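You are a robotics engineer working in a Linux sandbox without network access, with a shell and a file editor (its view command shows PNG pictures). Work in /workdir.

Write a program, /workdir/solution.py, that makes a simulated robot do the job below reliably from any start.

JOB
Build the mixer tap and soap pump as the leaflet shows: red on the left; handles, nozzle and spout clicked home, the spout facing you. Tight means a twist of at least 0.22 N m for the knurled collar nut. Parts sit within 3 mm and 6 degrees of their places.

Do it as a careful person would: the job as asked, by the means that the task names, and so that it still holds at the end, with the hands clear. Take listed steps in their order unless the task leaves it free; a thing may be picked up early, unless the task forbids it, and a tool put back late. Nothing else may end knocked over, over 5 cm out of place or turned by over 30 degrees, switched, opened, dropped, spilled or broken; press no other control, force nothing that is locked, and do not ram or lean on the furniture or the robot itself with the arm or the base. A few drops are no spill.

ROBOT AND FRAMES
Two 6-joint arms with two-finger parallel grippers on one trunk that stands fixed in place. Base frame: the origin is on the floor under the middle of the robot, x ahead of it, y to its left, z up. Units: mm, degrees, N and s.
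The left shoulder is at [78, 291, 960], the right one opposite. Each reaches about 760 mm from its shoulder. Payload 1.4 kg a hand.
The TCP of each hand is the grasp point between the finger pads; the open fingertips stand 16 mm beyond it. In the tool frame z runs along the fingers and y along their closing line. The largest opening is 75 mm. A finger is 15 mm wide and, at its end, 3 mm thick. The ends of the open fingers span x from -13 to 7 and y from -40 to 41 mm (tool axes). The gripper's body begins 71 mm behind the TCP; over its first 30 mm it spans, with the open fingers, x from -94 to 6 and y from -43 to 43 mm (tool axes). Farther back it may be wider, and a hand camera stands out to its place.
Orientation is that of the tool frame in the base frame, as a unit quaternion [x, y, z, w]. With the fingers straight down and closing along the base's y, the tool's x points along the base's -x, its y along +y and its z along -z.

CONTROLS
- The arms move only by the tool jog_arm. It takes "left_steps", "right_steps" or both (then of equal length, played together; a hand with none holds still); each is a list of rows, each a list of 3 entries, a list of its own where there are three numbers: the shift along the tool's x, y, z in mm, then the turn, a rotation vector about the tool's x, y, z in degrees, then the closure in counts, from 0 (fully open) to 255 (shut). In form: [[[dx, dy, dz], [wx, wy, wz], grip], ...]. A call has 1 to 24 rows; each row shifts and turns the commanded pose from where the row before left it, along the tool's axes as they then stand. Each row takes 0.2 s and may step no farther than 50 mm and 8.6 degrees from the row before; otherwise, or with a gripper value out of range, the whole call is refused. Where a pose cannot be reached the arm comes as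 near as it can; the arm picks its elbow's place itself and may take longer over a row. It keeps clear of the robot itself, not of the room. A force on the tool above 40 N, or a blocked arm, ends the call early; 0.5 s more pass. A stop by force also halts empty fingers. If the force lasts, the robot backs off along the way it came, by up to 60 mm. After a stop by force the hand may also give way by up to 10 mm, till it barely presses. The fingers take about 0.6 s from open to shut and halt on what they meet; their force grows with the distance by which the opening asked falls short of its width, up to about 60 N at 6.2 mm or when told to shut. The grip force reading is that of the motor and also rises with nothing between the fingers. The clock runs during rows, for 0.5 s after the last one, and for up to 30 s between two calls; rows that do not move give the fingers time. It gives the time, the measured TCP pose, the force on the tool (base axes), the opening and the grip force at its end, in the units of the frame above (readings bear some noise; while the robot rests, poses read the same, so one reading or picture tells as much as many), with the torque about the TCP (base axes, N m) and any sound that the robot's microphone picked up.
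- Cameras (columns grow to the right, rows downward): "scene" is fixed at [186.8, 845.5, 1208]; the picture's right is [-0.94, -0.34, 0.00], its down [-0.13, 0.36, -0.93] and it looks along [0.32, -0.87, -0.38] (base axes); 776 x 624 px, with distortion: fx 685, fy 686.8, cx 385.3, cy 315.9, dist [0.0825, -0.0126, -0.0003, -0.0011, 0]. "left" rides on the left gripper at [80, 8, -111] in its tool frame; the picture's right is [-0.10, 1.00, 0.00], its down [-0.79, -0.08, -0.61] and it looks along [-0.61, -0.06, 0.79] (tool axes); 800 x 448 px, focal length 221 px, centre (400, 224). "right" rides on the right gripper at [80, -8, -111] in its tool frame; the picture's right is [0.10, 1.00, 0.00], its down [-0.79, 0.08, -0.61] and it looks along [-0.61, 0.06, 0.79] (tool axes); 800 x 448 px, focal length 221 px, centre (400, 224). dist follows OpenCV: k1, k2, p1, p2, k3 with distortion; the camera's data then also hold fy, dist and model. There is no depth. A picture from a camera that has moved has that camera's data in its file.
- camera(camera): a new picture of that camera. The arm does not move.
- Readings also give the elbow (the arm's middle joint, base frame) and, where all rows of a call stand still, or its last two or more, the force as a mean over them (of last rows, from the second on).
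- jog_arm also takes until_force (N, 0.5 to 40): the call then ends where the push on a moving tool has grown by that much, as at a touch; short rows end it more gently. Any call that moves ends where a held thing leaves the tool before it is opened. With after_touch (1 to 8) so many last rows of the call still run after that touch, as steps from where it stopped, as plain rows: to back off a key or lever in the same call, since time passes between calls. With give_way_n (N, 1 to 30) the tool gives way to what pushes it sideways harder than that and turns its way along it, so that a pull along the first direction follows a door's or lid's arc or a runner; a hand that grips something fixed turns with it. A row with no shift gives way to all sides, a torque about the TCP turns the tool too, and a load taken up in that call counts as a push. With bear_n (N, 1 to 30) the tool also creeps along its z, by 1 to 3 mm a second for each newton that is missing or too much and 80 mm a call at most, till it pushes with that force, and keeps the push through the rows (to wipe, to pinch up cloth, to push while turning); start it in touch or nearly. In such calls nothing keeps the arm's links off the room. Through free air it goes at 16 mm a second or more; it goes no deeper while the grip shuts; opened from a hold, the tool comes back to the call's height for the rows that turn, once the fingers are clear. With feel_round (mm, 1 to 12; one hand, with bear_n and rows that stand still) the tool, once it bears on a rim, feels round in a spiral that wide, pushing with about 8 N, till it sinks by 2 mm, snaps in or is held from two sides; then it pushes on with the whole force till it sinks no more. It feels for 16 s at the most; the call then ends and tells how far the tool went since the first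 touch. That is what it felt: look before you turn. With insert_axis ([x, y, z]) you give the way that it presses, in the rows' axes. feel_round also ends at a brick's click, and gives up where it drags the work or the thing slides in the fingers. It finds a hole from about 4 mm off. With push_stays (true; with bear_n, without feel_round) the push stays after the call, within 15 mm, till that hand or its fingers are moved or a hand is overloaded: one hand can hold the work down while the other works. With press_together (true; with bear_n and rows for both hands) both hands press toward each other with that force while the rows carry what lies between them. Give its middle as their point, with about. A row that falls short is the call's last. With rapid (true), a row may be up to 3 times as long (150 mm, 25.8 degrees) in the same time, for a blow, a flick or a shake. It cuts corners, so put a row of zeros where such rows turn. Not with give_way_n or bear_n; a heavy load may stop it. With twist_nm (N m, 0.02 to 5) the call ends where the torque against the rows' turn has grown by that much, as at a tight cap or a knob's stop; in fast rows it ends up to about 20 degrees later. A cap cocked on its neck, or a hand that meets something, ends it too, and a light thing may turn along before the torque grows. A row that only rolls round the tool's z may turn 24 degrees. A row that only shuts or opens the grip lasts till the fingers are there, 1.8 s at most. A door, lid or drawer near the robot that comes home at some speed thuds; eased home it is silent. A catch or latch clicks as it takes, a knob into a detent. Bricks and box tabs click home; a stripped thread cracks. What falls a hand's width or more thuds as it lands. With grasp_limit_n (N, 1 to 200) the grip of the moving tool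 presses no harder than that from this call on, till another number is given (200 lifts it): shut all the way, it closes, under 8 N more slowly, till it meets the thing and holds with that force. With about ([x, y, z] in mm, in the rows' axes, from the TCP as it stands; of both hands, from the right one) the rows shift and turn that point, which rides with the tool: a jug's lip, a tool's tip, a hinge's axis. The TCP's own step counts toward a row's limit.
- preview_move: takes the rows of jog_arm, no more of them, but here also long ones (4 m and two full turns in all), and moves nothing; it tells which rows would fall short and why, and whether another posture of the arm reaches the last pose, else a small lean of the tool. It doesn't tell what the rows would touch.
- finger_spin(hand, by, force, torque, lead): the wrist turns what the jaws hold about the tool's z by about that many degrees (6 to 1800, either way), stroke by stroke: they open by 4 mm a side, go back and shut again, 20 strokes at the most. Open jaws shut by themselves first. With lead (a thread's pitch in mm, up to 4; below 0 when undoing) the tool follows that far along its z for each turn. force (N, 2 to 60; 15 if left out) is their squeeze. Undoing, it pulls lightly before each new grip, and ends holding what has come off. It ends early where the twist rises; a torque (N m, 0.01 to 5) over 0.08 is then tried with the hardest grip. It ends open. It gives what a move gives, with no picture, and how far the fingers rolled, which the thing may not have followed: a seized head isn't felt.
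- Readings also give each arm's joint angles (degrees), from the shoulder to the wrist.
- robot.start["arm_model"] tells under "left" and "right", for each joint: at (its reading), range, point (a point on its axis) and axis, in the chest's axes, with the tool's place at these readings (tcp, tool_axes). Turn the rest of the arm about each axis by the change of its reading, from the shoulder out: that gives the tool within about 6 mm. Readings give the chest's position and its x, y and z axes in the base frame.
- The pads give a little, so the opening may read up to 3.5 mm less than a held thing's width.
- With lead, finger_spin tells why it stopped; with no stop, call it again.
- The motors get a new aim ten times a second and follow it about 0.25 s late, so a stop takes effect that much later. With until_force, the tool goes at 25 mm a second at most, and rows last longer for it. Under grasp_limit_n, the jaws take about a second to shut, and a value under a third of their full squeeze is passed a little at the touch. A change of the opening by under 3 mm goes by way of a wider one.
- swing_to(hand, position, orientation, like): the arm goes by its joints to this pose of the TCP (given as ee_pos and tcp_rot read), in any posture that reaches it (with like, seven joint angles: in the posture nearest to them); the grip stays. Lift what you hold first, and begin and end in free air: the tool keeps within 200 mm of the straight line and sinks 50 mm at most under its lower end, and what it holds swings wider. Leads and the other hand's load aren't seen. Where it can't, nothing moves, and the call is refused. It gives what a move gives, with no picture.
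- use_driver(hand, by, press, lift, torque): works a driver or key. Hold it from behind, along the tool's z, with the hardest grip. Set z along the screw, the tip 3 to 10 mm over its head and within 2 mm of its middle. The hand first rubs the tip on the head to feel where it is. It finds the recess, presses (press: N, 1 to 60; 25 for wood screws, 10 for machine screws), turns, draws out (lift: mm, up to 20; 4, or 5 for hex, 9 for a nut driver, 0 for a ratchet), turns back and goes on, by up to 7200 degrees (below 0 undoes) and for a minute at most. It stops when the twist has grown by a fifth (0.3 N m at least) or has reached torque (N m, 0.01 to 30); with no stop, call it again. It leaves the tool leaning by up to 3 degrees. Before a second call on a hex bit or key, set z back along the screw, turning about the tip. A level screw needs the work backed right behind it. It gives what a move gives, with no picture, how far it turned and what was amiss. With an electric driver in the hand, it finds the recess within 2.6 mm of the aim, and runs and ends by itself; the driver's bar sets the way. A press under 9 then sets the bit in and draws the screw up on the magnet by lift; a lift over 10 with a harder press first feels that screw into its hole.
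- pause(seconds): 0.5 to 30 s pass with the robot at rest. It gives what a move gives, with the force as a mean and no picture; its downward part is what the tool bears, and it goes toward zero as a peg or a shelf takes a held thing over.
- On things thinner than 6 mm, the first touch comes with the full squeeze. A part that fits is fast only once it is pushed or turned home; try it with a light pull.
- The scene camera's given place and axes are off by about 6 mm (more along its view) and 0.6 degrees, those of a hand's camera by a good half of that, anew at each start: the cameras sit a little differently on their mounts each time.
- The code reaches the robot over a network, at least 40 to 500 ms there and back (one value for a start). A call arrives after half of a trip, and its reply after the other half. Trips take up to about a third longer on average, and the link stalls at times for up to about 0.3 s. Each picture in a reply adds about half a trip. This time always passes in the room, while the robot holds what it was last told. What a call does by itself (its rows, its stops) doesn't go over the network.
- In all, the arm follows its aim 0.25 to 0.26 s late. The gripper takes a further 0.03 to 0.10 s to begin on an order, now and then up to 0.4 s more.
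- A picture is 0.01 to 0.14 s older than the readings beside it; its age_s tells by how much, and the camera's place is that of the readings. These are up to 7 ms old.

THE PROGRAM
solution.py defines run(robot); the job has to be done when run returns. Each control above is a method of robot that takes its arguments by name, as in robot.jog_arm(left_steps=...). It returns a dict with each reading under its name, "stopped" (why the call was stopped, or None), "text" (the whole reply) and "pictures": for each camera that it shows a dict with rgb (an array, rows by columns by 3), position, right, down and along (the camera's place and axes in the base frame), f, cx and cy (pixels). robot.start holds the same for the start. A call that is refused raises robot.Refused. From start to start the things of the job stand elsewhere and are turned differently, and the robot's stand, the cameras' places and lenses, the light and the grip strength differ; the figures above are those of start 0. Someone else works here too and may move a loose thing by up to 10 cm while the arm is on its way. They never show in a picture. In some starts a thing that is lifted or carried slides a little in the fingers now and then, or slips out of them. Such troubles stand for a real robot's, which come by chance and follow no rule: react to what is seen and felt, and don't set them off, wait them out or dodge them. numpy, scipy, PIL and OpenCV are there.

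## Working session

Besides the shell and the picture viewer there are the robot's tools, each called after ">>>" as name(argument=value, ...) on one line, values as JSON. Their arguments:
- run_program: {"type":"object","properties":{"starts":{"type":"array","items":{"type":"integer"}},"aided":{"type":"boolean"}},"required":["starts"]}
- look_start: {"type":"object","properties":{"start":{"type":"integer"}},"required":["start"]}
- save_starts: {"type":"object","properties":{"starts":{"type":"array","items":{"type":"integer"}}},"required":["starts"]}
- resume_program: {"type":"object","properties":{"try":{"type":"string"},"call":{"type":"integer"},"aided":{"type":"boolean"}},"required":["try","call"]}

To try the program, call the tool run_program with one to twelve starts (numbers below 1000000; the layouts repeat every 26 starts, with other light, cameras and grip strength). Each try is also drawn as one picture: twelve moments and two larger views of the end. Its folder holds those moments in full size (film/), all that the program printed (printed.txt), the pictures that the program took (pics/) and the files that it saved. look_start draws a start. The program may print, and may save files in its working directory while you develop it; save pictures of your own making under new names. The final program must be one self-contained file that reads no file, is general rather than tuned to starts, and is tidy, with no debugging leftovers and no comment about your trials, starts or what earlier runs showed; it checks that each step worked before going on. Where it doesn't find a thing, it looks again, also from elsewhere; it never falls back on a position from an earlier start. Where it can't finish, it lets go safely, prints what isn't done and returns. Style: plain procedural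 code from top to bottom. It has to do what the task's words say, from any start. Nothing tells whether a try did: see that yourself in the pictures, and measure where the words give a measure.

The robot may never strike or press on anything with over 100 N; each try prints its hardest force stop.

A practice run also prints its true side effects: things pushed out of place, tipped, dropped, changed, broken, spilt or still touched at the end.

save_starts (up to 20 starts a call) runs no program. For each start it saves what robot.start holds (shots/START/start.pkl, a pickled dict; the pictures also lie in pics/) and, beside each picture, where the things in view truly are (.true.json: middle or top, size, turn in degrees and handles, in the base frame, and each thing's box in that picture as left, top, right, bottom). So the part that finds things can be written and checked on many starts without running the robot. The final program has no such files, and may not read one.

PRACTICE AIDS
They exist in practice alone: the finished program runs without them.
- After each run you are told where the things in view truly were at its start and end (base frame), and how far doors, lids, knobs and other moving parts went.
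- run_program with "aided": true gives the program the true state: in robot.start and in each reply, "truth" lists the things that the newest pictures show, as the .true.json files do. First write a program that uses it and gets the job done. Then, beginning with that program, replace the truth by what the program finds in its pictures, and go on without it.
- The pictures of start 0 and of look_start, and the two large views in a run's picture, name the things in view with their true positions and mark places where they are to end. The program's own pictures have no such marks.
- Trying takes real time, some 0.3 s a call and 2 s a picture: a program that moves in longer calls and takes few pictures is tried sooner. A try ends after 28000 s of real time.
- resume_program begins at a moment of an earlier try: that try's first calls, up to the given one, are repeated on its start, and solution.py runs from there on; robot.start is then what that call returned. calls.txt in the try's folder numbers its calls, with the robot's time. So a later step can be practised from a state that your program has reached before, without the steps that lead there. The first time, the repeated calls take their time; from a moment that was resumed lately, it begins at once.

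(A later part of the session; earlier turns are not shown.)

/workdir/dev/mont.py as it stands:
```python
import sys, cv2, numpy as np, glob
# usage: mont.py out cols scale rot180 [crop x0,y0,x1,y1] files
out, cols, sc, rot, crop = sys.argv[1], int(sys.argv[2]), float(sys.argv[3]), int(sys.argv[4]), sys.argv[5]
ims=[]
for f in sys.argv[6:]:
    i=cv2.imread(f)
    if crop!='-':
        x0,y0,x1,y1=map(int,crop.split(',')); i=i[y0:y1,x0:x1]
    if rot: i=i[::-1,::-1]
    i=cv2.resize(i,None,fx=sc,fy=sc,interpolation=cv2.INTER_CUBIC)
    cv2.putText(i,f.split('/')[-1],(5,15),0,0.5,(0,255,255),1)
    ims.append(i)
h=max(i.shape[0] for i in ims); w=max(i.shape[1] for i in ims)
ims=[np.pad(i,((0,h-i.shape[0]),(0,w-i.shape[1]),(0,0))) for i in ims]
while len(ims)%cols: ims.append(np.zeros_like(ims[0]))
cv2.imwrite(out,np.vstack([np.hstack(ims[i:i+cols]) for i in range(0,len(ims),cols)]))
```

View /workdir/pics/a.png

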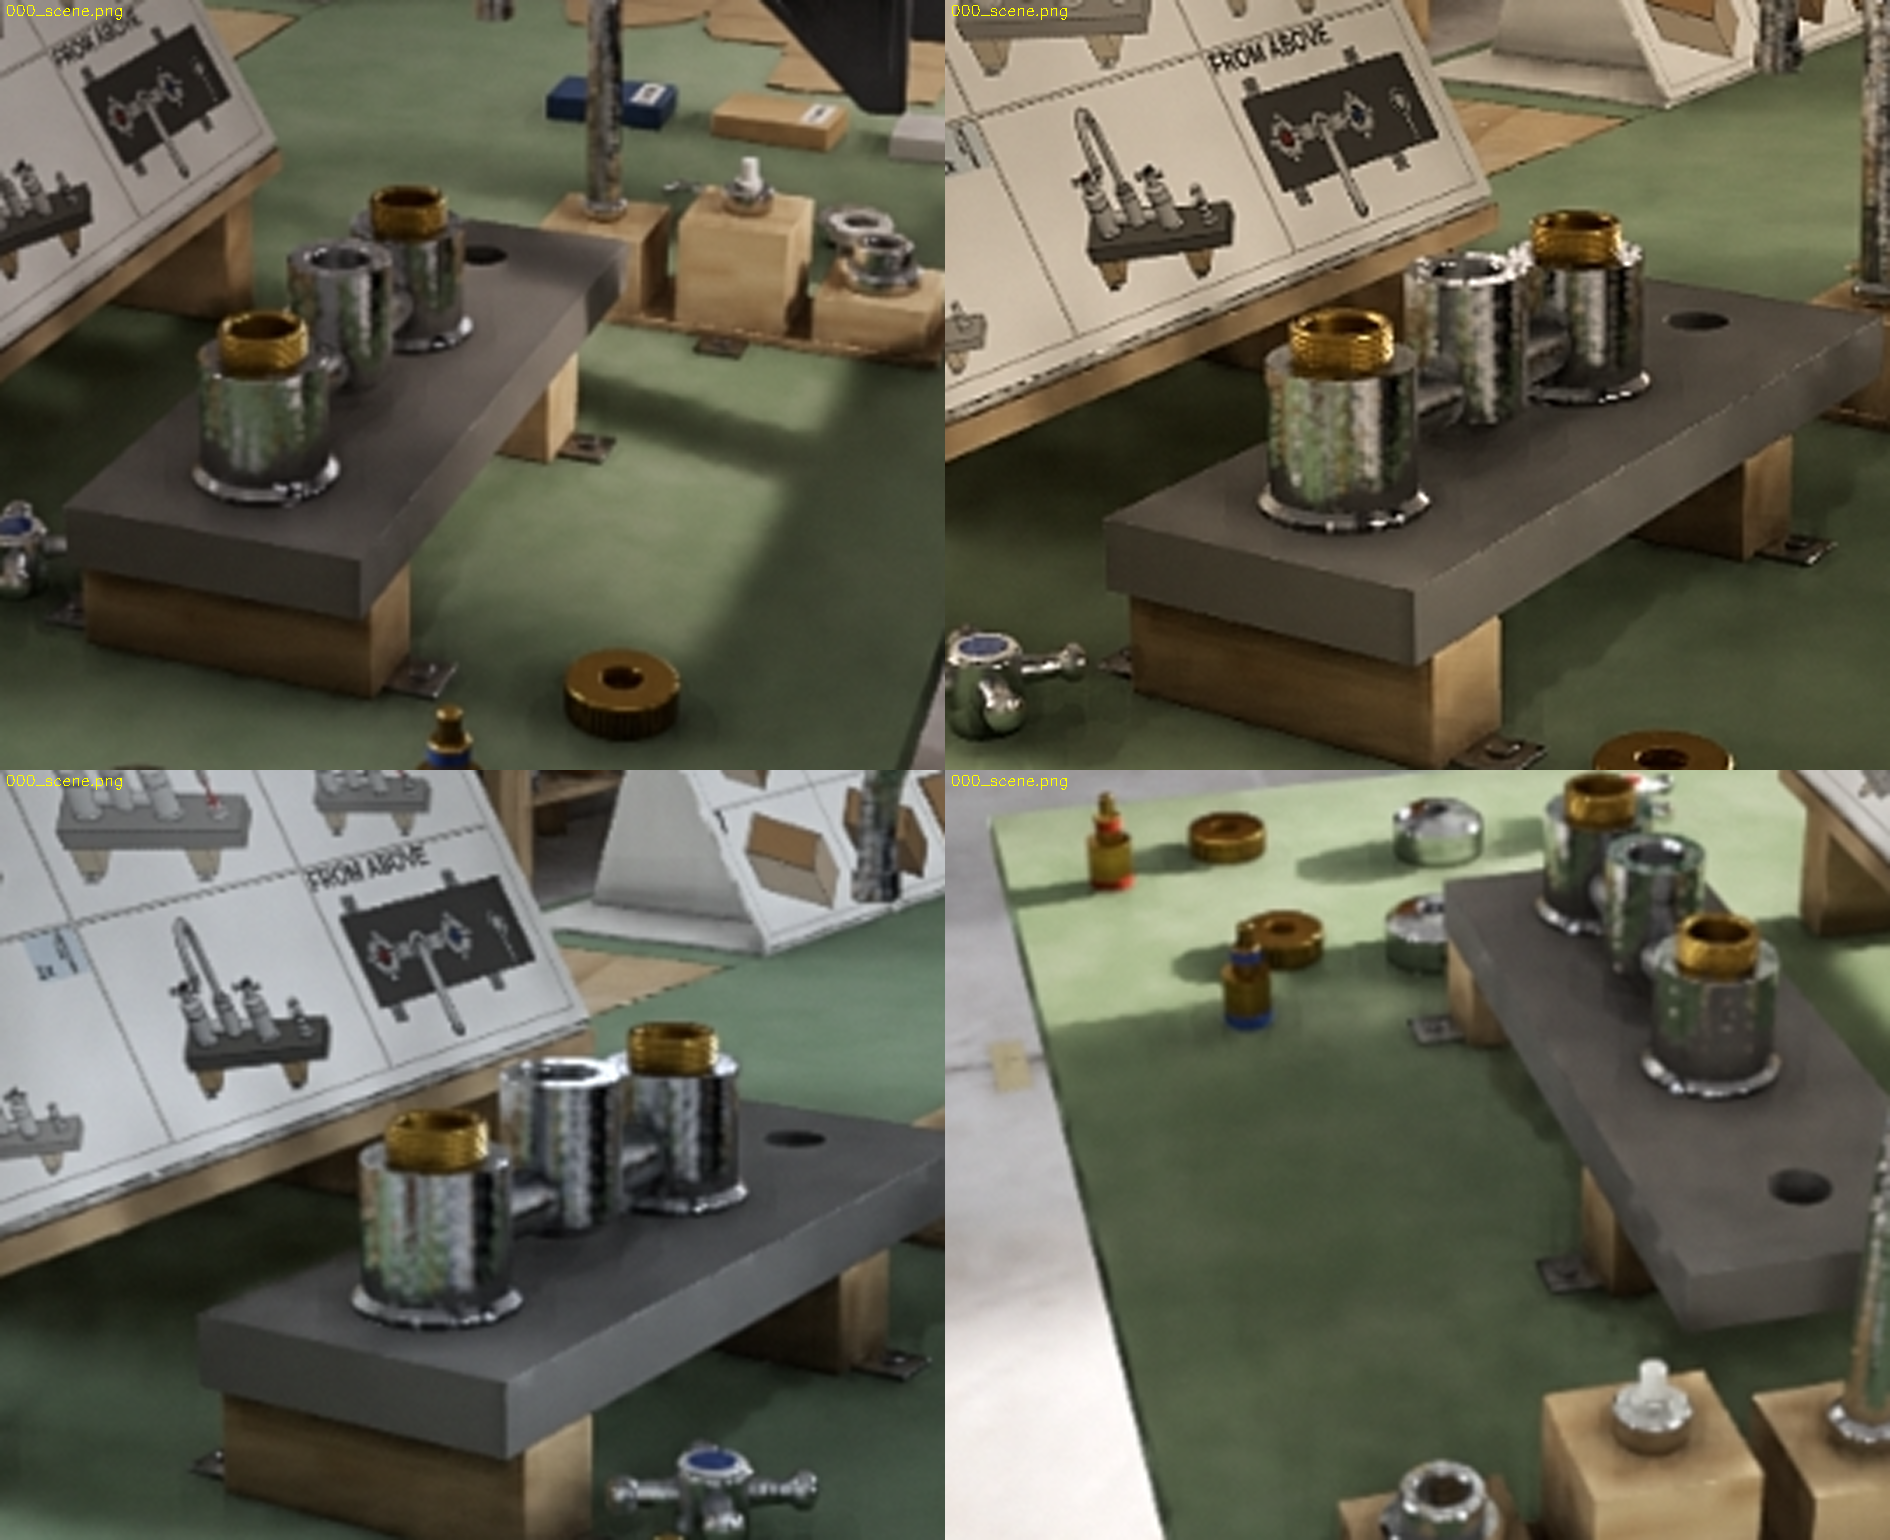

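```bash
cd /workdir; cat > dev/geo.py <<'EOF'
import numpy as np, pickle, cv2, json
from scipy.spatial.transform import Rotation as Rot
from scipy.optimize import least_squares
np.set_printoptions(precision=2, suppress=True, linewidth=200)
def camR(c):
    R=np.array([c['right'],c['down'],c['along']],float).T
    u,s,v=np.linalg.svd(R); return u@v
def proj(c,P,R=None,t=None):
    R=camR(c) if R is None else R; t=np.array(c['position']) if t is None else t
    q=(np.asarray(P,float)-t)@R
    x=q[...,0]/q[...,2]; y=q[...,1]/q[...,2]
    d=c.get('dist')
    if d is not None:
        r2=x*x+y*y; k=1+d[0]*r2+d[1]*r2*r2
        x,y=x*k+2*d[2]*x*y+d[3]*(r2+2*x*x), y*k+d[2]*(r2+2*y*y)+2*d[3]*x*y
    return np.stack([c['cx']+c['f']*x,c['cy']+c.get('fy',c['f'])*y],-1)
def shot(i): return pickle.load(open(f'/workdir/shots/{i}/start.pkl','rb'))
def truth(i,c='scene'): return json.load(open(f'/workdir/shots/{i}/pics/000_{c}.true.json'))['things']
EOF
cat > dev/t1.py <<'EOF'
from geo import *
off={0:(0,0),1:(945,0),25:(0,770),3:(945,770)}
pts={'L':{0:(263,323),1:(1341,321),25:(436,1120),3:(1599,783)},
'C':{0:(340,257),1:(1465,266),25:(562,1069),3:(1655,852)},
'R':{0:(408,196),1:(1576,219),25:(673,1029),3:(1718,929)},
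'H':{0:(484,256),1:(1698,320),25:(795,1139),3:(1800,1187)},
'c_near_left':{0:(361,560),1:(1414,590),25:(508,1383),3:(1447,884)},
'c_far_left':{0:(66,510),1:(1105,522),25:(200,1320)},
'c_near_right':{0:(628,241),1:(1882,318),3:(1688,1275)},
'c_near_left_b':{0:(361,617),1:(1416,663),25:(509,1458)},
'pump':{0:(750,160),3:(1654,1365)},
}
cams={i:shot(i)['pictures']['scene'] for i in off}
for k,v in pts.items():
    uv={i:(np.array(p)-off[i]+.5)/3.5-.5+[250,240] for i,p in v.items()}
    r=least_squares(lambda P:np.concatenate([proj(cams[i],P)-uv[i] for i in uv]),[500,0,800.])
    print(k,r.x,r.fun)
EOF
cd dev; python3 t1.py
```

```text
L [536.13  95.16 860.07] [  6.02  -9.3    2.63   6.54 -10.91  -2.89  -3.17   5.5 ]
C [536.88  20.17 860.39] [  5.58 -10.32   2.73   6.58 -10.78  -2.    -3.16   4.76]
R [537.41 -54.94 860.35] [  5.11 -10.02   2.54   6.47 -10.41  -2.37  -3.17   4.51]
H [ 537.61 -150.63  798.67] [  4.44 -10.41   2.     6.67 -10.13  -2.54  -3.67   4.16]
c_near_left [477.78 142.35 797.29] [  6.58 -10.72   2.83   7.6  -11.41  -1.94  -3.31   4.42]
c_far_left [609.66 122.62 784.52] [  5.4  -10.59   3.8    8.34  -9.41   0.04]
c_near_right [ 483.38 -187.8   798.4 ] [ 1.22 -9.52 -2.38  7.12 -1.    0.32]
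c_near_left_b [485.96 126.32 764.84] [  5.71 -11.35   3.99   8.93  -9.69  -0.16]
pump [ 446.93 -251.1   808.97] [-2.8  -1.82 -1.89  1.21]
```

```bash
cd /workdir; cat > dev/t2.py <<'EOF'
from geo import *
exec(open('t1.py').read().split('cams=')[0])
def refine(c,T,verbose=False):
    P=[];U=[]
    for t in T:
        if 'box' not in t or t['name'] not in('red tap cartridge','blue tap cartridge','valve shroud','knurled collar nut','spout trim ring','spout bush'): continue
        b=t['box']; P.append(t['centre']); U.append([(b[0]+b[2])/2,(b[1]+b[3])/2])
    P=np.array(P);U=np.array(U); R0=camR(c); t0=np.array(c['position'])
    f=lambda x:np.r_[(proj(c,P,Rot.from_rotvec(x[:3],degrees=True).as_matrix()@R0,t0+x[3:])-U).ravel(),x[:3]/10,x[3:]/6]
    r=least_squares(f,np.zeros(6),loss='cauchy')
    if verbose: print(r.x,r.fun[:-6])
    R=Rot.from_rotvec(r.x[:3],degrees=True).as_matrix()@R0
    c=dict(c); c.update(position=t0+r.x[3:],right=R[:,0],down=R[:,1],along=R[:,2]); return c,r.x
cams={i:refine(shot(i)['pictures']['scene'],truth(i),1)[0] for i in off}
for k,v in pts.items():
    uv={i:(np.array(p)-off[i]+.5)/3.5-.5+[250,240] for i,p in v.items()}
    r=least_squares(lambda P:np.concatenate([proj(cams[i],P)-uv[i] for i in uv]),[500,0,800.])
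    print(k,r.x,r.fun)
for i in range(26):
    print(i,*[refine(shot(i)['pictures'][h],truth(i,h))[1] for h in ('left','right')])
EOF
cd dev; python3 t2.py
```

```text
[-0.52 -0.27 -0.24 -2.43 -6.31  3.  ] [-0.17 -0.69 -0.01  0.05 -0.16 -0.53 -0.17  0.05 -0.37  4.21  0.09 -0.07  0.98  1.31  0.23  0.16]
[  0.87  -0.81   0.05 -12.7    1.74   0.5 ] [ 0.32  0.13 -0.47 -0.36 -0.31 -0.49  0.25 -0.28 -0.09 -0.11 -0.08  0.01 -0.12  1.77  0.61  1.14]
[ 0.29 -0.94  0.46 -3.57  6.61  0.55] [-0.48 -0.12 -0.1   0.01 -0.57 -0.3   0.47 -0.74  0.27 -0.22 -1.33  0.18  0.33  1.01  0.65  0.43]
[-0.44  0.01 -0.   -2.8  -1.75 -1.23] [ 0.07  0.29 -0.04 -0.25  0.21 -0.14  4.42 -0.12 -0.06  1.75 -0.09 -0.28  0.    0.25 -0.33 -0.21]
L [538.45  90.97 859.73] [-0.15  0.28 -0.04  0.28  0.18 -0.54  0.01  0.05]
C [538.86  15.73 859.63] [-0.06 -0.72  0.15  0.33 -0.04  0.47  0.05 -0.27]
R [539.01 -59.48 859.2 ] [-0.12 -0.35  0.07  0.21  0.06  0.19  0.02 -0.12]
H [ 539.48 -155.    796.54] [-0.69 -0.52  0.06  0.21  0.18 -0.02 -0.34  0.22]
c_near_left [481.   137.91 795.63] [-0.18 -0.34  0.26  0.47 -0.03 -0.03  0.11 -0.28]
c_far_left [597.47 141.59 796.89] [-0.08 -0.05  0.12  0.47 -0.05 -0.43]
c_near_right [ 480.17 -197.47  795.28] [-0.16  0.08  0.19 -0.    0.05 -0.06]
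c_near_left_b [481.31 137.59 771.93] [ 0.02 -0.15  0.06  0.4  -0.08 -0.28]
pump [ 439.77 -272.72  816.86] [-0.3  -0.19 -0.2   0.13]
0 [ 0.9   1.25  0.62  1.49 -1.14 -5.19] [ 1.79 -0.95 -2.81 -5.4   1.55 -0.3 ]
1 [ 1.02 -0.3  -2.09 -1.15  1.47 -0.07] [-3.78  1.78  1.25 -0.17 -0.11  5.91]
2 [ 1.15  1.04  1.18 -0.39  0.74  0.64] [-2.15 -0.68  1.21  4.39  2.98 -3.65]
3 [-0.69  1.58  0.14  0.41  4.04  0.19] [-0.98 -1.33  2.12 -2.91  1.03 -1.07]
4 [ 0.36 -0.27 -1.97  1.98 -2.79  0.08] [ 0.21  0.08 -3.94  3.45  1.09 -3.44]
5 [-0.6   0.62  1.46  4.35  0.56  0.22] [-2.5   0.53  1.15 -1.92  1.22 -0.2 ]
6 [-1.06  1.35  0.48  1.54 -2.74 -0.96] [ -2.46   0.08   2.36   0.07  -3.05 -11.74]
7 [ 2.82  1.09  0.75 -0.17 -0.77  1.3 ] [-3.19 -0.38 -1.08 -1.19  4.79  5.17]
8 [-1.02  0.54  0.73 -1.5  -0.12  1.07] [-1.25  0.25  0.91 -0.58  1.72 -6.58]
9 [-3.61  1.83 -1.   -0.06 -4.85 -0.64] [ 3.93 -2.27 -1.11 -4.91  3.53  3.07]
10 [-1.05  0.84  0.91  0.43 -5.79  6.83] [-1.47  1.25 -0.7   0.05  8.14  0.46]
11 [-1.15  0.04  2.53  0.84 -3.69  0.69] [-1.53  2.53 -1.16  3.75  1.09 -5.02]
12 [-0.29  0.19 -0.58  2.73  3.66 -2.81] [ 1.93  0.77 -2.29 -1.67  3.08  5.02]
13 [ 0.08 -0.6  -1.2   0.1   1.19 -1.88] [ 1.57  0.78  0.04 -0.48  0.21 -0.98]
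14 [ 4.37  1.38 -0.77  1.11 -1.28  0.25] [-2.68  2.77  0.31  9.48  1.85 -0.77]
15 [-2.53  0.61 -3.87 -0.04 -2.05 -1.39] [-1.06 -0.86  0.47 -1.49  1.34 -2.49]
16 [-1.22 -2.27  2.06 -1.9   2.78  0.58] [ 0.06  0.71 -3.02  0.59 13.35 -3.61]
17 [-0.76 -1.66  0.18  1.14  1.46 -2.34] [-1.87  1.38  1.8  -2.52 -2.32  3.84]
18 [-1.82  0.44  3.36  0.6  -8.66  5.3 ] [-5.44  0.6   2.94  5.24  0.87 -6.03]
19 [ 2.58 -1.82  1.49 -2.73 -0.68  2.12] [-3.85  0.61  1.63  0.08  0.05 -0.5 ]
20 [-0.35  0.05  2.28  4.46 -2.43 -0.05] [-0.94  0.78  0.41  1.17  2.36 -4.89]
21 [-0.84 -0.4  -2.58  1.75 -2.1  -0.07] [ 3.26 -0.29  1.09  0.11 -0.34 -4.14]
22 [ 0.59 -3.07 -3.2  -0.34  3.97 -0.31] [-0.11  0.09 -3.52  0.2   6.97 -3.17]
23 [-3.15 -0.76  3.73  0.38 -1.62 -0.98] [ -2.48   2.06   3.36   2.76 -13.58   1.15]
24 [-1.55 -2.24 -2.04  0.69  3.34 -0.69] [ 0.16  1.52  0.39 -0.28 -0.59  0.03]
25 [-1.7   1.02  4.99  0.2  -6.09 15.04] [ -2.35  -0.45   1.5    0.62   0.62 -12.85]
```

```bash
cd /workdir && cat > dev/base0.py <<'EOF'
import numpy as np, pickle, time, os
from scipy.spatial.transform import Rotation as Rot
np.set_printoptions(precision=2, suppress=True, linewidth=200)
DOWN = np.diag([-1., 1., -1.])
S = {}
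LOG = []
def Rz(a): return Rot.from_euler('z', a, degrees=True).as_matrix()
def Ry(a): return Rot.from_euler('y', a, degrees=True).as_matrix()
def Rx(a): return Rot.from_euler('x', a, degrees=True).as_matrix()
def ori(az, tilt): return Rz(az) @ Ry(-tilt) @ DOWN
SG = {'left': 1, 'right': -1}
def radial(h, p): return np.degrees(np.arctan2(p[1] - 300 * SG[h], p[0] - 60))
def ik(h, p, R):
    s = SG[h]
    W = np.array(p, float) + R @ [-44, 0, -166.3] - [60, 300 * s, 960]
    az = np.degrees(np.arctan2(W[1], W[0]))
    pitch, a6, a7 = Rot.from_matrix(Rz(-az) @ R @ DOWN).as_euler('YXZ', degrees=True)
    J = Rz(-az) @ W + Ry(pitch) @ [0, 0, 74] - [20, 0, 0]
    d = np.hypot(J[0], J[2]); l1, l2 = 264., np.hypot(245, 60)
    c = (d * d - l1 * l1 - l2 * l2) / (2 * l1 * l2)
    if abs(c) > 1: return None
    b = np.arccos(c)
    q2 = np.degrees(np.arctan2(J[0], J[2]) - np.arctan2(l2 * np.sin(b), l1 + l2 * c))
    q4 = np.degrees(b) + 13.76
    return np.array([-s * az, q2, 0, q4, pitch - q2 - q4 + 180, 90 + s * a6, s * a7])
def ok(h, p, R):
    q = ik(h, p, R)
    return q is not None and q[3] > 30 and abs(q[4]) < 85 and abs(q[6]) < 115 and 10 < q[5] < 170
def pose(r, h): return np.array(r[h+'_ee_pos'], float), Rot.from_quat(r[h+'_tcp_rot']).as_matrix()
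def init(robot):
    S['robot'] = robot; S['last'] = robot.start
    for h in ('left', 'right'):
        S[h] = dict(zip('pR', pose(robot.start, h)), g=0)
def note(tag, r):
    S['last'] = r
    d = {k: v for k, v in r.items() if k != 'pictures'}
    d['pictures'] = r.get('pictures')
    d['tag'] = tag
    d['cmd'] = {h: dict(S[h]) for h in ('left', 'right')}
    LOG.append(d)
    return r
def dump():
    pickle.dump(LOG, open('log.pkl', 'wb'))
def rows_to(h, p, R, g=None, mm=40., deg=8., still=0):
    c = S[h]
    g = c['g'] if g is None else g
    w = Rot.from_matrix(c['R'].T @ R).as_rotvec(degrees=True)
    n = max(1, int(np.ceil(max(np.linalg.norm(p - c['p']) / mm, np.linalg.norm(w) / deg))))
    rows = []; Rc = c['R']
    for i in range(n):
        rows.append([(Rc.T @ (p - c['p']) / n).tolist(), (w / n).tolist(), int(g)])
        Rc = Rc @ Rot.from_rotvec(w / n, degrees=True).as_matrix()
    rows += [[[0, 0, 0], [0, 0, 0], int(g)]] * still
    c.update(p=np.array(p, float), R=R, g=g)
    return rows
def go(h, p, R=None, g=None, mm=40., deg=8., still=0, tag='go', sync=True, **kw):
    p = np.array(p, float); R = S[h]['R'] if R is None else R
    rows = rows_to(h, p, R, g, mm, deg, still)
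    t0 = time.time()
    for i in range(0, len(rows), 24):
        r = note(tag, S['robot'].jog_arm(**{h + '_steps': rows[i:i + 24]}, **kw))
        if r['stopped']: break
    q, Q = pose(r, h)
    print(len(LOG), tag, h, 't', r['time_s'], 'cmd', p, 'err', q - p, 'rot', Rot.from_matrix(Q @ R.T).as_rotvec(degrees=True), 'F', r[h + '_force'], 'M', r[h+'_moment'], 'w', r[h + '_gripper_width'], r[h+'_finger_force'], 'J', r[h + '_joint angles'], r['stopped'], r.get('sound', ''))
    if sync and (r['stopped'] or np.linalg.norm(q - p) > 6):
        S[h].update(p=q, R=Q)
    return r
def pic(c, tag='pic'):
    return note(tag, S['robot'].camera(camera=c))
EOF
cat dev/base0.py > solution.py; cat >> solution.py <<'EOF'

def run(robot):
    init(robot)
    note('start', robot.start)
    for h in SG: print(ik(h, *pose(robot.start, h)), robot.start[h + '_joint angles'])
    rng = np.random.default_rng(1)
    go('right', [260, -330, 1000], DOWN)
    for h, box in (('left', ([440, -60, 900], [580, 170, 980])), ('right', ([440, -160, 900], [580, 20, 980]))):
        if h == 'right':
            go('left', [400, 200, 1000], ori(0, 20)); go('left', [260, 330, 1000], DOWN)
            go('right', [300, -150, 1000], ori(10, 10))
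        n = 0
        while n < 36:
            p = rng.uniform(*box); R = ori(radial(h, p) + rng.uniform(-40, 40), rng.uniform(10, 50))
            if h == 'right' and (p + R @ [80, 0, -111])[1] < -190: continue
            if not ok(h, p, R): continue
            n += 1
            go(h, p, R, still=1); pic(h)
    dump()
EOF
```

```text
(no output)
```

>>> run_program(starts=[0,3,9])

```text
start 0: the program ran to its end; ended at 141 s after 148 calls; force stops 0; side effects: none; picture: runs/005_start0/film.png
truly, at the start (base frame, mm): red tap cartridge middle [468.0, 380.0, 755.0], turned -70.0 degrees; valve shroud middle [600.0, 255.0, 742.0], turned -60.0 degrees; blue tap cartridge middle [424.0, 201.0, 755.0], turned -74.0 degrees; valve shroud middle [519.0, 246.0, 742.0], turned -111.0 degrees; spout bush middle [395.0, -346.0, 747.0], turned -61.0 degrees; spout trim ring middle [410.0, -409.0, 736.0], turned -80.0 degrees; soap pump flange middle [370.0, -275.0, 760.0], turned -90.0 degrees; soap pump middle [440.0, -275.0, 778.0], turned -90.0 degrees; knurled collar nut middle [408.0, 322.0, 737.0], turned -112.0 degrees; red cross handle middle [708.0, 268.0, 744.0], turned -38.0 degrees; knurled collar nut middle [392.0, 103.0, 737.0], turned -87.0 degrees; blue cross handle middle [646.0, 99.0, 744.0], turned -62.0 degrees; swivel spout middle [559.0, -313.0, 842.0], turned 50.0 degrees; soap nozzle middle [489.0, -408.0, 742.0], turned 82.0 degrees
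truly, at the end (base frame, mm): red tap cartridge middle [468.0, 380.0, 755.0], turned -70.0 degrees; valve shroud middle [600.0, 255.0, 742.0], turned -60.0 degrees; blue tap cartridge middle [424.0, 201.0, 755.0], turned -74.0 degrees; valve shroud middle [519.0, 246.0, 742.0], turned -111.0 degrees; spout bush middle [395.0, -346.0, 747.0], turned -61.0 degrees; soap pump flange middle [370.0, -275.0, 760.0], turned -90.0 degrees; soap pump middle [440.0, -275.0, 778.0], turned -90.0 degrees; knurled collar nut middle [408.0, 322.0, 737.0], turned -112.0 degrees; red cross handle middle [708.0, 268.0, 744.0], turned -38.0 degrees; knurled collar nut middle [392.0, 103.0, 737.0], turned -87.0 degrees; blue cross handle middle [646.0, 99.0, 744.0], turned -62.0 degrees; swivel spout middle [559.0, -313.0, 842.0], turned 50.0 degrees; soap nozzle middle [489.0, -408.0, 742.0], turned 82.0 degrees; leaflet middle [771.0, -10.0, 943.0], turned -90.0 degrees
 [ 0.13  0.17 -0.26] F [-0.8, 0.4, 0.2] M [-0.01, 0.02, -0.01] w 74.9 0.1 J [27.4, 55.7, 0.0, 42.0, 48.1, 74.6, -21.1] None 
126 go right t 121.8 cmd [ 483.77 -114.06  959.69] err [ 0.23 -1.34 -0.49] rot [0.02 0.08 0.08] F [3.1, 0.7, 0.4] M [-0.02, 0.02, 0.0] w 74.9 0.0 J [23.4, 43.8, 0.0, 47.9, 75.1, 92.4, 10.6] None 
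128 go right t 123.5 cmd [ 491.86 -101.17  957.36] err [-0.16  0.27 -0.16] rot [-0.07  0.25  0.08] F [1.7, 0.6, -0.2] M [-0.01, 0.01, -0.01] w 74.9 0.1 J [27.0, 21.5, 0.0, 89.2, 33.0, 100.0, 13.3] None 
130 go right t 125.0 cmd [515.4   -0.21 958.67] err [-0.2  -0.39  3.23] rot [-0.11 -0.13  0.03] F [0.5, -0.2, 0.6] M [0.0, -0.02, 0.0] w 74.9 0.1 J [34.0, 49.8, 0.0, 39.6, 61.5, 94.1, 6.9] None 
132 go right t 126.3 cmd [505.99  -3.09 911.04] err [ 1.01  0.69 -1.54] rot [-0.12  0.32 -0.08] F [1.1, 0.2, -0.2] M [0.03, -0.01, -0.02] w 74.9 0.1 J [34.3, 42.8, 0.0, 64.4, 41.8, 93.5, 5.8] None 
134 go right t 127.5 cmd [501.07 -52.35 939.91] err [-0.17  1.25 -1.71] rot [0.05 0.24 0.28] F [1.3, -0.4, 0.1] M [-0.05, 0.04, -0.02] w 74.9 0.1 J [30.4, 28.6, 0.0, 83.3, 31.0, 94.5, 6.2] None 
136 go right t 129.2 cmd [486.11 -50.76 958.28] err [ 0.39 -0.64 -0.38] rot [ 0.06 -0.01  0.06] F [-1.3, -0.3, -0.1] M [-0.04, 0.0, 0.03] w 74.9 0.1 J [31.7, 42.4, 0.0, 51.7, 65.8, 101.6, 28.8] None 
138 go right t 131.4 cmd [570.94   2.35 957.2 ] err [-0.04 -0.95  1.4 ] rot [-0.21 -0.05 -0.14] F [-1.5, -0.2, 0.3] M [0.01, -0.01, 0.03] w 74.9 0.1 J [28.8, 55.0, 0.0, 34.3, 53.1, 80.4, -12.5] None 
140 go right t 133.1 cmd [458.   -65.5  943.41] err [ 0.8  -0.6   0.09] rot [ 0.18 -0.05  0.2 ] F [0.9, 0.5, 0.2] M [0.01, -0.02, 0.01] w 74.9 0.0 J [30.4, 36.4, 0.0, 64.4, 60.8, 89.9, 0.0] None 
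142 go right t 134.8 cmd [500.82  -3.25 930.7 ] err [ 0.78 -0.65 -2.  ] rot [-0.2   0.45 -0.16] F [0.0, -0.6, 0.3] M [0.04, 0.03, -0.01] w 74.9 0.0 J [33.8, 28.0, 0.0, 91.3, 13.9, 89.7, -0.2] None 
144 go right t 136.4 cmd [472.59 -29.41 938.71] err [ 0.71 -0.89  0.29] rot [-0.35 -0.02  0.09] F [-1.0, 1.6, -0.1] M [-0.02, 0.0, 0.01] w 74.9 0.0 J [31.9, 39.4, 0.0, 61.4, 56.9, 80.4, -22.5] None 
146 go right t 138.9 cmd [578.13 -89.73 939.78] err [-1.33  0.43 -0.68] rot [0.09 0.25 0.44] F [-1.9, -1.5, -0.4] M [0.02, 0.01, -0.03] w 74.9 0.1 J [26.2, 39.7, 0.0, 67.2, 34.3, 109.2, 22.4] None 
148 go right t 140.7 cmd [487.17 -35.92 917.47] err [-0.47  2.02  1.43] rot [ 0.15  0.06 -0.08] F [1.5, 0.7, -0.1] M [0.0, -0.02, 0.01] w 74.9 0.0 J [32.7, 39.7, 0.0, 65.9, 49.6, 95.4, 11.9] None

start 3: the program ran to its end; ended at 214 s after 148 calls; force stops 0; side effects: none; picture: runs/005_start3/film.png
truly, at the start (base frame, mm): red tap cartridge middle [344.0, 313.0, 755.0], turned -74.0 degrees; valve shroud middle [523.0, 310.0, 742.0], turned -95.0 degrees; blue tap cartridge middle [386.0, 145.0, 755.0], turned -93.0 degrees; valve shroud middle [489.0, 192.0, 742.0], turned -83.0 degrees; spout bush middle [367.0, -376.0, 747.0], turned -72.0 degrees; spout trim ring middle [438.0, -380.0, 736.0], turned -95.0 degrees; soap pump flange middle [370.0, -275.0, 760.0], turned -90.0 degrees; soap pump middle [440.0, -275.0, 778.0], turned -90.0 degrees; knurled collar nut middle [411.0, 340.0, 737.0], turned -77.0 degrees; red cross handle middle [633.0, 315.0, 744.0], turned -63.0 degrees; knurled collar nut middle [416.0, 211.0, 737.0], turned -106.0 degrees; swivel spout middle [559.0, -313.0, 842.0], turned 50.0 degrees; soap nozzle middle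 [585.0, -425.0, 742.0], turned 67.0 degrees
truly, at the end (base frame, mm): red tap cartridge middle [344.0, 313.0, 755.0], turned -74.0 degrees; valve shroud middle [523.0, 310.0, 742.0], turned -95.0 degrees; blue tap cartridge middle [386.0, 145.0, 755.0], turned -93.0 degrees; valve shroud middle [489.0, 192.0, 742.0], turned -83.0 degrees; spout bush middle [367.0, -376.0, 747.0], turned -72.0 degrees; spout trim ring middle [438.0, -380.0, 736.0], turned -95.0 degrees; soap pump flange middle [370.0, -275.0, 760.0], turned -90.0 degrees; soap pump middle [440.0, -275.0, 778.0], turned -90.0 degrees; knurled collar nut middle [411.0, 340.0, 737.0], turned -77.0 degrees; red cross handle middle [633.0, 315.0, 744.0], turned -63.0 degrees; knurled collar nut middle [416.0, 211.0, 737.0], turned -106.0 degrees; blue cross handle middle [581.0, 199.0, 744.0], turned -49.0 degrees; swivel spout middle [559.0, -313.0, 842.0], turned 50.0 degrees; soap nozzle middle [585.0, -425.0, 742.0], turned 67.0 degrees; leaflet middle [771.0, -10.0, 943.0], turned -90.0 degrees
-0.13 -0.13 -0.23] F [-1.9, -1.1, 0.6] M [0.0, 0.01, -0.02] w 75.2 0.0 J [27.2, 55.7, 0.0, 43.1, 47.1, 74.8, -21.5] None 
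126 go right t 183.2 cmd [ 483.77 -114.06  959.69] err [ 0.73  0.06 -1.49] rot [0.13 0.1  0.09] F [2.2, 1.6, 0.6] M [0.02, 0.02, -0.01] w 75.2 0.2 J [23.5, 44.2, 0.0, 47.4, 75.2, 92.4, 10.7] None 
128 go right t 185.8 cmd [ 491.86 -101.17  957.36] err [ 0.14 -0.13 -0.16] rot [0.01 0.26 0.23] F [1.4, 0.2, 1.1] M [0.0, -0.02, 0.04] w 75.2 0.1 J [26.9, 21.6, 0.0, 89.0, 33.0, 99.8, 13.1] None 
130 go right t 188.3 cmd [515.4   -0.21 958.67] err [0.5  1.11 0.83] rot [ 0.11 -0.16 -0.3 ] F [-3.7, -1.6, -1.2] M [-0.01, 0.01, -0.04] w 75.2 0.0 J [34.1, 49.7, 0.0, 40.5, 60.5, 94.1, 7.3] None 
132 go right t 190.5 cmd [505.99  -3.09 911.04] err [ 0.41 -0.31 -1.54] rot [-0.31  0.42 -0.38] F [1.8, 0.9, -0.2] M [0.0, 0.02, 0.0] w 75.2 0.0 J [34.2, 42.7, 0.0, 64.6, 41.9, 93.6, 5.9] None 
134 go right t 192.8 cmd [501.07 -52.35 939.91] err [ 0.43  0.55 -1.81] rot [-0.11  0.32  0.36] F [1.2, 0.3, -0.1] M [0.0, -0.01, -0.03] w 75.2 0.1 J [30.3, 28.9, 0.0, 82.8, 31.5, 94.5, 6.1] None 
136 go right t 195.5 cmd [486.11 -50.76 958.28] err [-0.51 -1.34  0.52] rot [ 0.02 -0.12  0.28] F [-1.8, -0.7, -0.2] M [-0.02, -0.01, 0.03] w 75.2 0.0 J [31.7, 42.1, 0.0, 52.0, 65.8, 101.6, 28.7] None 
138 go right t 198.5 cmd [570.94   2.35 957.2 ] err [-0.54 -0.95 -1.  ] rot [ 0.04  0.09 -0.31] F [-3.7, -1.5, -0.8] M [0.01, -0.01, -0.01] w 75.2 0.0 J [28.7, 54.4, 0.0, 36.1, 51.9, 80.3, -12.3] None 
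140 go right t 201.2 cmd [458.   -65.5  943.41] err [ 1.9   1.4  -2.11] rot [0.12 0.17 0.2 ] F [1.4, 0.6, -0.1] M [0.0, 0.01, -0.01] w 75.2 0.1 J [30.5, 37.1, 0.0, 63.7, 61.0, 89.8, 0.1] None 
142 go right t 203.9 cmd [500.82  -3.25 930.7 ] err [-0.52 -0.05 -2.  ] rot [ 0.05  0.37 -0.06] F [2.0, 0.9, 0.3] M [0.04, 0.03, -0.03] w 75.2 0.1 J [33.9, 27.7, 0.0, 92.0, 13.3, 89.6, -0.1] None 
144 go right t 206.5 cmd [472.59 -29.41 938.71] err [-0.19  0.21  0.49] rot [ 0.15 -0.14 -0.08] F [-1.4, -0.8, -0.7] M [-0.01, 0.01, -0.01] w 75.2 0.0 J [31.9, 38.9, 0.0, 62.2, 56.2, 80.2, -22.3] None 
146 go right t 210.1 cmd [578.13 -89.73 939.78] err [-1.13  0.53  0.62] rot [-0.27  0.16  0.42] F [-2.8, -1.9, -0.3] M [0.02, -0.03, 0.05] w 75.2 0.0 J [26.3, 39.7, 0.0, 67.0, 34.5, 109.5, 22.3] None 
148 go right t 212.8 cmd [487.17 -35.92 917.47] err [ 1.03 -1.28  1.03] rot [ 0.01 -0.3  -0.25] F [-2.1, -1.7, -0.5] M [0.04, 0.03, -0.01] w 75.2 0.1 J [32.4, 39.4, 0.0, 66.5, 49.1, 95.6, 11.6] None

start 9: the program ran to its end; ended at 151 s after 148 calls; force stops 0; side effects: none; picture: runs/005_start9/film.png
truly, at the start (base frame, mm): red tap cartridge middle [369.0, 316.0, 755.0], turned -70.0 degrees; valve shroud middle [480.0, 281.0, 742.0], turned -84.0 degrees; blue tap cartridge middle [376.0, 142.0, 755.0], turned -121.0 degrees; valve shroud middle [543.0, 191.0, 742.0], turned -114.0 degrees; spout bush middle [339.0, -330.0, 747.0], turned -102.0 degrees; spout trim ring middle [411.0, -402.0, 736.0], turned -75.0 degrees; soap pump flange middle [370.0, -275.0, 760.0], turned -90.0 degrees; soap pump middle [440.0, -275.0, 778.0], turned -90.0 degrees; knurled collar nut middle [424.0, 354.0, 737.0], turned -84.0 degrees; red cross handle middle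 [572.0, 305.0, 744.0], turned -80.0 degrees; knurled collar nut middle [410.0, 212.0, 737.0], turned -91.0 degrees; blue cross handle middle [644.0, 205.0, 744.0], turned -41.0 degrees; swivel spout middle [559.0, -313.0, 842.0], turned 50.0 degrees; soap nozzle middle [516.0, -413.0, 742.0], turned 72.0 degrees
truly, at the end (base frame, mm): red tap cartridge middle [369.0, 316.0, 755.0], turned -70.0 degrees; valve shroud middle [480.0, 281.0, 742.0], turned -84.0 degrees; blue tap cartridge middle [376.0, 142.0, 755.0], turned -121.0 degrees; valve shroud middle [543.0, 191.0, 742.0], turned -114.0 degrees; spout bush middle [339.0, -330.0, 747.0], turned -102.0 degrees; spout trim ring middle [411.0, -402.0, 736.0], turned -75.0 degrees; soap pump flange middle [370.0, -275.0, 760.0], turned -90.0 degrees; soap pump middle [440.0, -275.0, 778.0], turned -90.0 degrees; knurled collar nut middle [424.0, 354.0, 737.0], turned -84.0 degrees; red cross handle middle [572.0, 305.0, 744.0], turned -80.0 degrees; knurled collar nut middle [410.0, 212.0, 737.0], turned -91.0 degrees; blue cross handle middle [644.0, 205.0, 744.0], turned -41.0 degrees; swivel spout middle [559.0, -313.0, 842.0], turned 50.0 degrees; soap nozzle middle [516.0, -413.0, 742.0], turned 72.0 degrees; leaflet middle [771.0, -10.0, 943.0], turned -90.0 degrees
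-0.51  1.19 -0.28] F [3.6, 1.9, 0.0] M [-0.02, 0.01, -0.01] w 74.9 0.1 J [27.5, 56.5, 0.0, 42.1, 48.5, 74.7, -21.1] None 
126 go right t 130.7 cmd [ 483.77 -114.06  959.69] err [3.83 0.06 2.91] rot [ 0.55 -1.26  0.7 ] F [-1.5, -1.2, -0.6] M [0.04, -0.01, -0.02] w 74.9 0.1 J [23.4, 43.3, 0.0, 48.1, 73.9, 92.4, 10.1] None 
128 go right t 132.6 cmd [ 491.86 -101.17  957.36] err [ 2.34 -0.53  2.04] rot [ 0.45 -0.69  0.23] F [0.3, 0.0, -1.2] M [0.02, 0.06, 0.01] w 74.9 0.2 J [26.7, 21.0, 0.0, 89.7, 31.8, 99.7, 12.9] None 
130 go right t 134.2 cmd [515.4   -0.21 958.67] err [ 2.1  -0.99  5.73] rot [ 0.38 -0.76  0.13] F [3.6, 1.7, 0.8] M [-0.03, 0.05, -0.01] w 74.9 0.0 J [33.8, 48.8, 0.0, 41.0, 60.0, 93.9, 6.6] None 
132 go right t 135.6 cmd [505.99  -3.09 911.04] err [ 0.11 -0.71 -3.54] rot [-0.03 -0.03 -0.08] F [-1.5, -1.0, 0.0] M [-0.02, 0.0, -0.03] w 74.9 0.2 J [34.2, 42.1, 0.0, 66.3, 40.4, 93.5, 5.7] None 
134 go right t 137.0 cmd [501.07 -52.35 939.91] err [ 1.13  0.85 -1.61] rot [ 0.07 -0.23  0.13] F [0.4, 0.7, 0.0] M [-0.01, 0.03, -0.04] w 74.9 0.1 J [30.3, 28.5, 0.0, 83.6, 30.4, 94.7, 6.1] None 
136 go right t 138.9 cmd [486.11 -50.76 958.28] err [-0.51 -0.04 -0.78] rot [ 0.18 -0.26  0.08] F [-1.2, -1.1, 0.0] M [-0.02, 0.0, 0.06] w 74.9 0.0 J [31.8, 41.9, 0.0, 52.6, 65.1, 101.6, 28.9] None 
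138 go right t 141.1 cmd [570.94   2.35 957.2 ] err [-1.84  0.05  1.6 ] rot [-0.08 -0.27 -0.22] F [0.5, 0.5, 1.3] M [0.01, 0.03, 0.0] w 74.9 0.0 J [29.0, 53.9, 0.0, 36.3, 51.8, 80.6, -12.3] None 
140 go right t 142.9 cmd [458.   -65.5  943.41] err [-0.6   0.1  -5.41] rot [0.01 0.   0.43] F [0.1, 0.3, -0.5] M [0.07, 0.0, 0.03] w 74.9 0.0 J [30.5, 36.2, 0.0, 65.9, 59.6, 90.0, 0.0] None 
142 go right t 144.8 cmd [500.82  -3.25 930.7 ] err [ 0.98  0.75 -2.5 ] rot [ 0.15 -0.13  0.05] F [1.0, 0.1, 0.4] M [0.01, 0.03, -0.05] w 74.9 0.0 J [33.9, 27.9, 0.0, 92.0, 12.7, 89.7, -0.3] None 
144 go right t 146.6 cmd [472.59 -29.41 938.71] err [-0.09 -0.29 -1.51] rot [ 0.16 -0.39 -0.13] F [-0.6, -0.1, -0.8] M [-0.04, -0.01, 0.03] w 74.9 0.0 J [31.9, 38.6, 0.0, 63.1, 55.3, 80.3, -22.3] None 
146 go right t 149.2 cmd [578.13 -89.73 939.78] err [-0.63  1.03 -0.58] rot [-0.   -0.1   0.65] F [-0.2, 0.1, -0.4] M [-0.01, 0.03, -0.01] w 74.9 0.0 J [26.2, 39.5, 0.0, 67.9, 33.4, 109.3, 22.2] None 
148 go right t 151.1 cmd [487.17 -35.92 917.47] err [ 2.63  0.42 -0.67] rot [ 0.46 -0.59  0.07] F [-0.9, 0.5, 0.4] M [-0.02, -0.02, 0.0] w 74.9 0.0 J [32.4, 39.4, 0.0, 66.9, 48.1, 95.3, 11.3] None
```

```bash
cd /workdir; ls runs; head -20 runs/*_start3/printed.txt
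```

```text
002_start1
004_start0
005_start0
005_start3
005_start9
[-36.67   3.65   0.    93.02  83.01  90.62 -36.55] [-36.6, 3.7, 0.0, 93.0, 83.1, 90.6, -36.5]
[41.5  12.35  0.   82.59 84.97 90.24 41.39] [41.5, 12.3, 0.0, 82.6, 84.9, 90.2, 41.4]
2 go right t 2.3 cmd [ 260. -330. 1000.] err [-0.9  0.2 -2.5] rot [-0.34 -0.11  0.  ] F [-0.3, -0.2, 0.7] M [0.02, 0.03, -0.04] w 75.2 0.0 J [-6.8, -6.0, 0.0, 106.3, 79.5, 90.3, -6.8] None 
3 go left t 5.6 cmd [511.66 158.61 911.53] err [-0.96 -1.31 -0.33] rot [-0.04  0.14 -0.08] F [-1.7, 1.2, -1.1] M [-0.01, -0.02, -0.04] w 75.3 0.1 J [19.2, 37.4, 0.0, 70.4, 54.2, 103.4, 35.5] None 
5 go left t 8.4 cmd [499.27 130.37 932.74] err [ 0.33  0.63 -0.44] rot [ 0.14 -0.06  0.17] F [1.2, -0.8, 0.2] M [0.05, -0.01, 0.01] w 75.3 0.0 J [21.0, 49.0, 0.0, 44.8, 75.1, 91.0, 3.9] None 
7 go left t 11.6 cmd [545.05   4.49 938.82] err [-0.05 -0.39 -0.42] rot [-0.03  0.06 -0.07] F [-0.1, 0.3, 0.2] M [-0.01, 0.02, -0.01] w 75.3 0.1 J [38.2, 42.7, 0.0, 64.4, 34.5, 122.0, 33.8] None 
9 go left t 15.0 cmd [541.47  64.48 922.15] err [-0.27  0.62  0.85] rot [-0.39 -0.36  0.45] F [-1.2, -0.5, -0.1] M [0.02, 0.01, 0.01] w 75.3 0.0 J [20.4, 31.1, 0.0, 88.5, 16.0, 66.0, -22.5] None 
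11 go left t 18.0 cmd [512.25 -33.35 949.88] err [ 0.25 -0.75  0.72] rot [-0.1   0.07 -0.09] F [0.2, -1.2, 0.5] M [0.0, 0.03, -0.01] w 75.3 0.0 J [38.9, 49.9, 0.0, 43.5, 54.6, 103.6, 20.6] None 
13 go left t 20.8 cmd [529.79 136.11 947.44] err [ 0.91 -0.81  0.36] rot [0.27 0.15 0.16] F [0.7, -0.4, 1.1] M [0.02, -0.01, 0.0] w 75.3 0.2 J [15.7, 23.5, 0.0, 91.1, 24.3, 74.9, -16.9] None 
15 go left t 23.4 cmd [511.33  57.5  960.24] err [1.37 1.4  1.76] rot [-0.15  0.04  0.21] F [-1.8, 0.6, -1.0] M [-0.02, 0.01, 0.02] w 75.3 0.1 J [23.1, 28.6, 0.0, 79.5, 34.0, 68.1, -25.5] None 
17 go left t 27.1 cmd [535.66 121.03 915.33] err [-0.26 -0.43 -0.03] rot [ 0.06 -0.18 -0.2 ] F [-3.1, 0.4, -0.7] M [0.0, -0.06, 0.03] w 75.3 0.0 J [21.1, 52.7, 0.0, 42.4, 68.7, 97.3, 23.5] None 
19 go left t 29.6 cmd [451.42 136.7  968.9 ] err [-1.12  0.6  -2.1 ] rot [-0.04  0.22 -0.02] F [0.3, -0.2, 0.2] M [0.0, 0.0, 0.02] w 75.3 0.1 J [25.7, 18.8, 0.0, 86.9, 49.7, 105.2, 29.7] None 
21 go left t 32.5 cmd [478.37 -58.37 951.66] err [0.53 1.07 1.64] rot [0.17 0.15 0.19] F [-1.3, 0.9, -1.1] M [0.01, -0.03, 0.02] w 75.3 0.1 J [43.5, 35.3, 0.0, 71.9, 31.4, 104.1, 15.3] None 
23 go left t 35.0 cmd [479.46 -10.5  951.15] err [-1.06 -0.8  -1.15] rot [ 0.45  0.16 -0.3 ] F [0.3, -1.2, -0.4] M [-0.01, 0.0, -0.01] w 75.3 0.0 J [41.9, 26.6, 0.0, 88.5, 20.7, 111.9, 20.4] None 
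25 go left t 37.7 cmd [461.07  50.91 971.58] err [0.33 0.39 1.22] rot [-0.01 -0.22  0.25] F [-1.1, 0.1, -0.9] M [0.0, -0.02, 0.04] w 75.3 0.0 J [31.0, 23.1, 0.0, 81.9, 41.4, 86.4, -5.6] None 
27 go left t 40.5 cmd [443.43  94.9  973.53] err [-0.23 -0.1  -1.43] rot [ 0.32  0.24 -0.23] F [1.2, -0.6, 0.9] M [0.0, 0.03, 0.0] w 75.3 0.1 J [34.4, 9.3, 0.0, 104.4, 26.0, 112.5, 23.7] None 
29 go left t 43.8 cmd [532.45  -3.52 961.48] err [-0.55 -2.48  0.82] rot [ 0.14 -0.21  0.22] F [-2.0, 0.8, 0.7] M [-0.03, -0.04, -0.01] w 75.3 0.0 J [29.3, 39.4, 0.0, 62.9, 37.5, 72.4, -20.0] None 
31 go left t 46.6 cmd [448.78 129.86 913.16] err [ 1.02 -0.46 -0.76] rot [-0.14 -0.21 -0.32] F [1.9, -1.7, -0.6] M [0.01, -0.02, 0.05] w 75.3 0.1 J [23.0, 23.7, 0.0, 91.6, 42.2, 85.8, -10.1] None 
33 go left t 49.5 cmd [498.97 -35.64 950.65] err [ 0.23 -0.76  0.25] rot [ 0.08 -0.22  0.28] F [-1.2, 0.7, -0.2] M [0.02, -0.01, 0.03] w 75.3 0.0 J [36.2, 38.8, 0.0, 65.1, 37.6, 83.5, -8.3] None 
35 go left t 52.2 cmd [531.54  39.18 969.39] err [-1.54 -0.98 -2.19] rot [ 0.15  0.12 -0.08] F [-2.0, 0.8, -0.8] M [0.01, 0.0, -0.03] w 75.3 0.0 J [31.0, 31.9, 0.0, 73.9, 32.7, 98.5, 9.2] None 
```

```bash
cd /workdir; ls -la --time-style=full-iso runs/005_start*/printed.txt runs/005_start*/pics/000_left.png runs/005_start*/solution.py; P=runs/005_start3/pics; ls $P | grep png | tr '\n' ' '; F=($(ls $P/*left.png)); G=($(ls $P/*right.png)); python3 dev/mont.py pics/a.png 2 1.2 1 - ${F[1]} ${F[4]} ${F[8]} ${G[4]} ${G[29]} ${G[36]}
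```

```text
-rw-r--r-- 1 agent agent 450845 1970-01-01 00:00:00.000000000 +0000 runs/005_start0/pics/000_left.png
-rw-r--r-- 1 agent agent  15058 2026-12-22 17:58:49.849022647 +0000 runs/005_start0/printed.txt
-rw-r--r-- 1 agent agent   4158 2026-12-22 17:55:18.422671804 +0000 runs/005_start0/solution.py
-rw-r--r-- 1 agent agent 462579 1970-01-01 00:00:00.000000000 +0000 runs/005_start3/pics/000_left.png
-rw-r--r-- 1 agent agent  15101 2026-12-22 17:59:24.877021074 +0000 runs/005_start3/printed.txt
-rw-r--r-- 1 agent agent   4158 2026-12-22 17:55:17.717232155 +0000 runs/005_start3/solution.py
-rw-r--r-- 1 agent agent 471615 1970-01-01 00:00:00.000000000 +0000 runs/005_start9/pics/000_left.png
-rw-r--r-- 1 agent agent  15090 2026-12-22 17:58:50.453022620 +0000 runs/005_start9/printed.txt
-rw-r--r-- 1 agent agent   4158 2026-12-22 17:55:19.074926232 +0000 runs/005_start9/solution.py
000_left.png 000_right.png 000_scene.png 004_left.png 006_left.png 009_left.png 011_left.png 014_left.png 016_left.png 019_left.png 021_left.png 024_left.png 026_left.png 029_left.png 031_left.png 034_left.png 036_left.png 039_left.png 041_left.png 044_left.png 046_left.png 049_left.png 051_left.png 053_left.png 056_left.png 058_left.png 061_left.png 063_left.png 066_left.png 068_left.png 071_left.png 073_left.png 076_left.png 078_left.png 081_left.png 083_left.png 086_left.png 088_left.png 091_left.png 097_right.png 099_right.png 102_right.png 104_right.png 106_right.png 109_right.png 111_right.png 113_right.png 116_right.png 118_right.png 120_right.png 123_right.png 125_right.png 127_right.png 130_right.png 132_right.png 134_right.png 137_right.png 139_right.png 141_right.png 143_right.png 146_right.png 148_right.png 150_right.png 153_right.png 155_right.png 157_right.png 159_right.png 161_right.png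 164_right.png 166_right.png 168_right.png 171_right.png 173_right.png 175_right.png 177_right.png 
```

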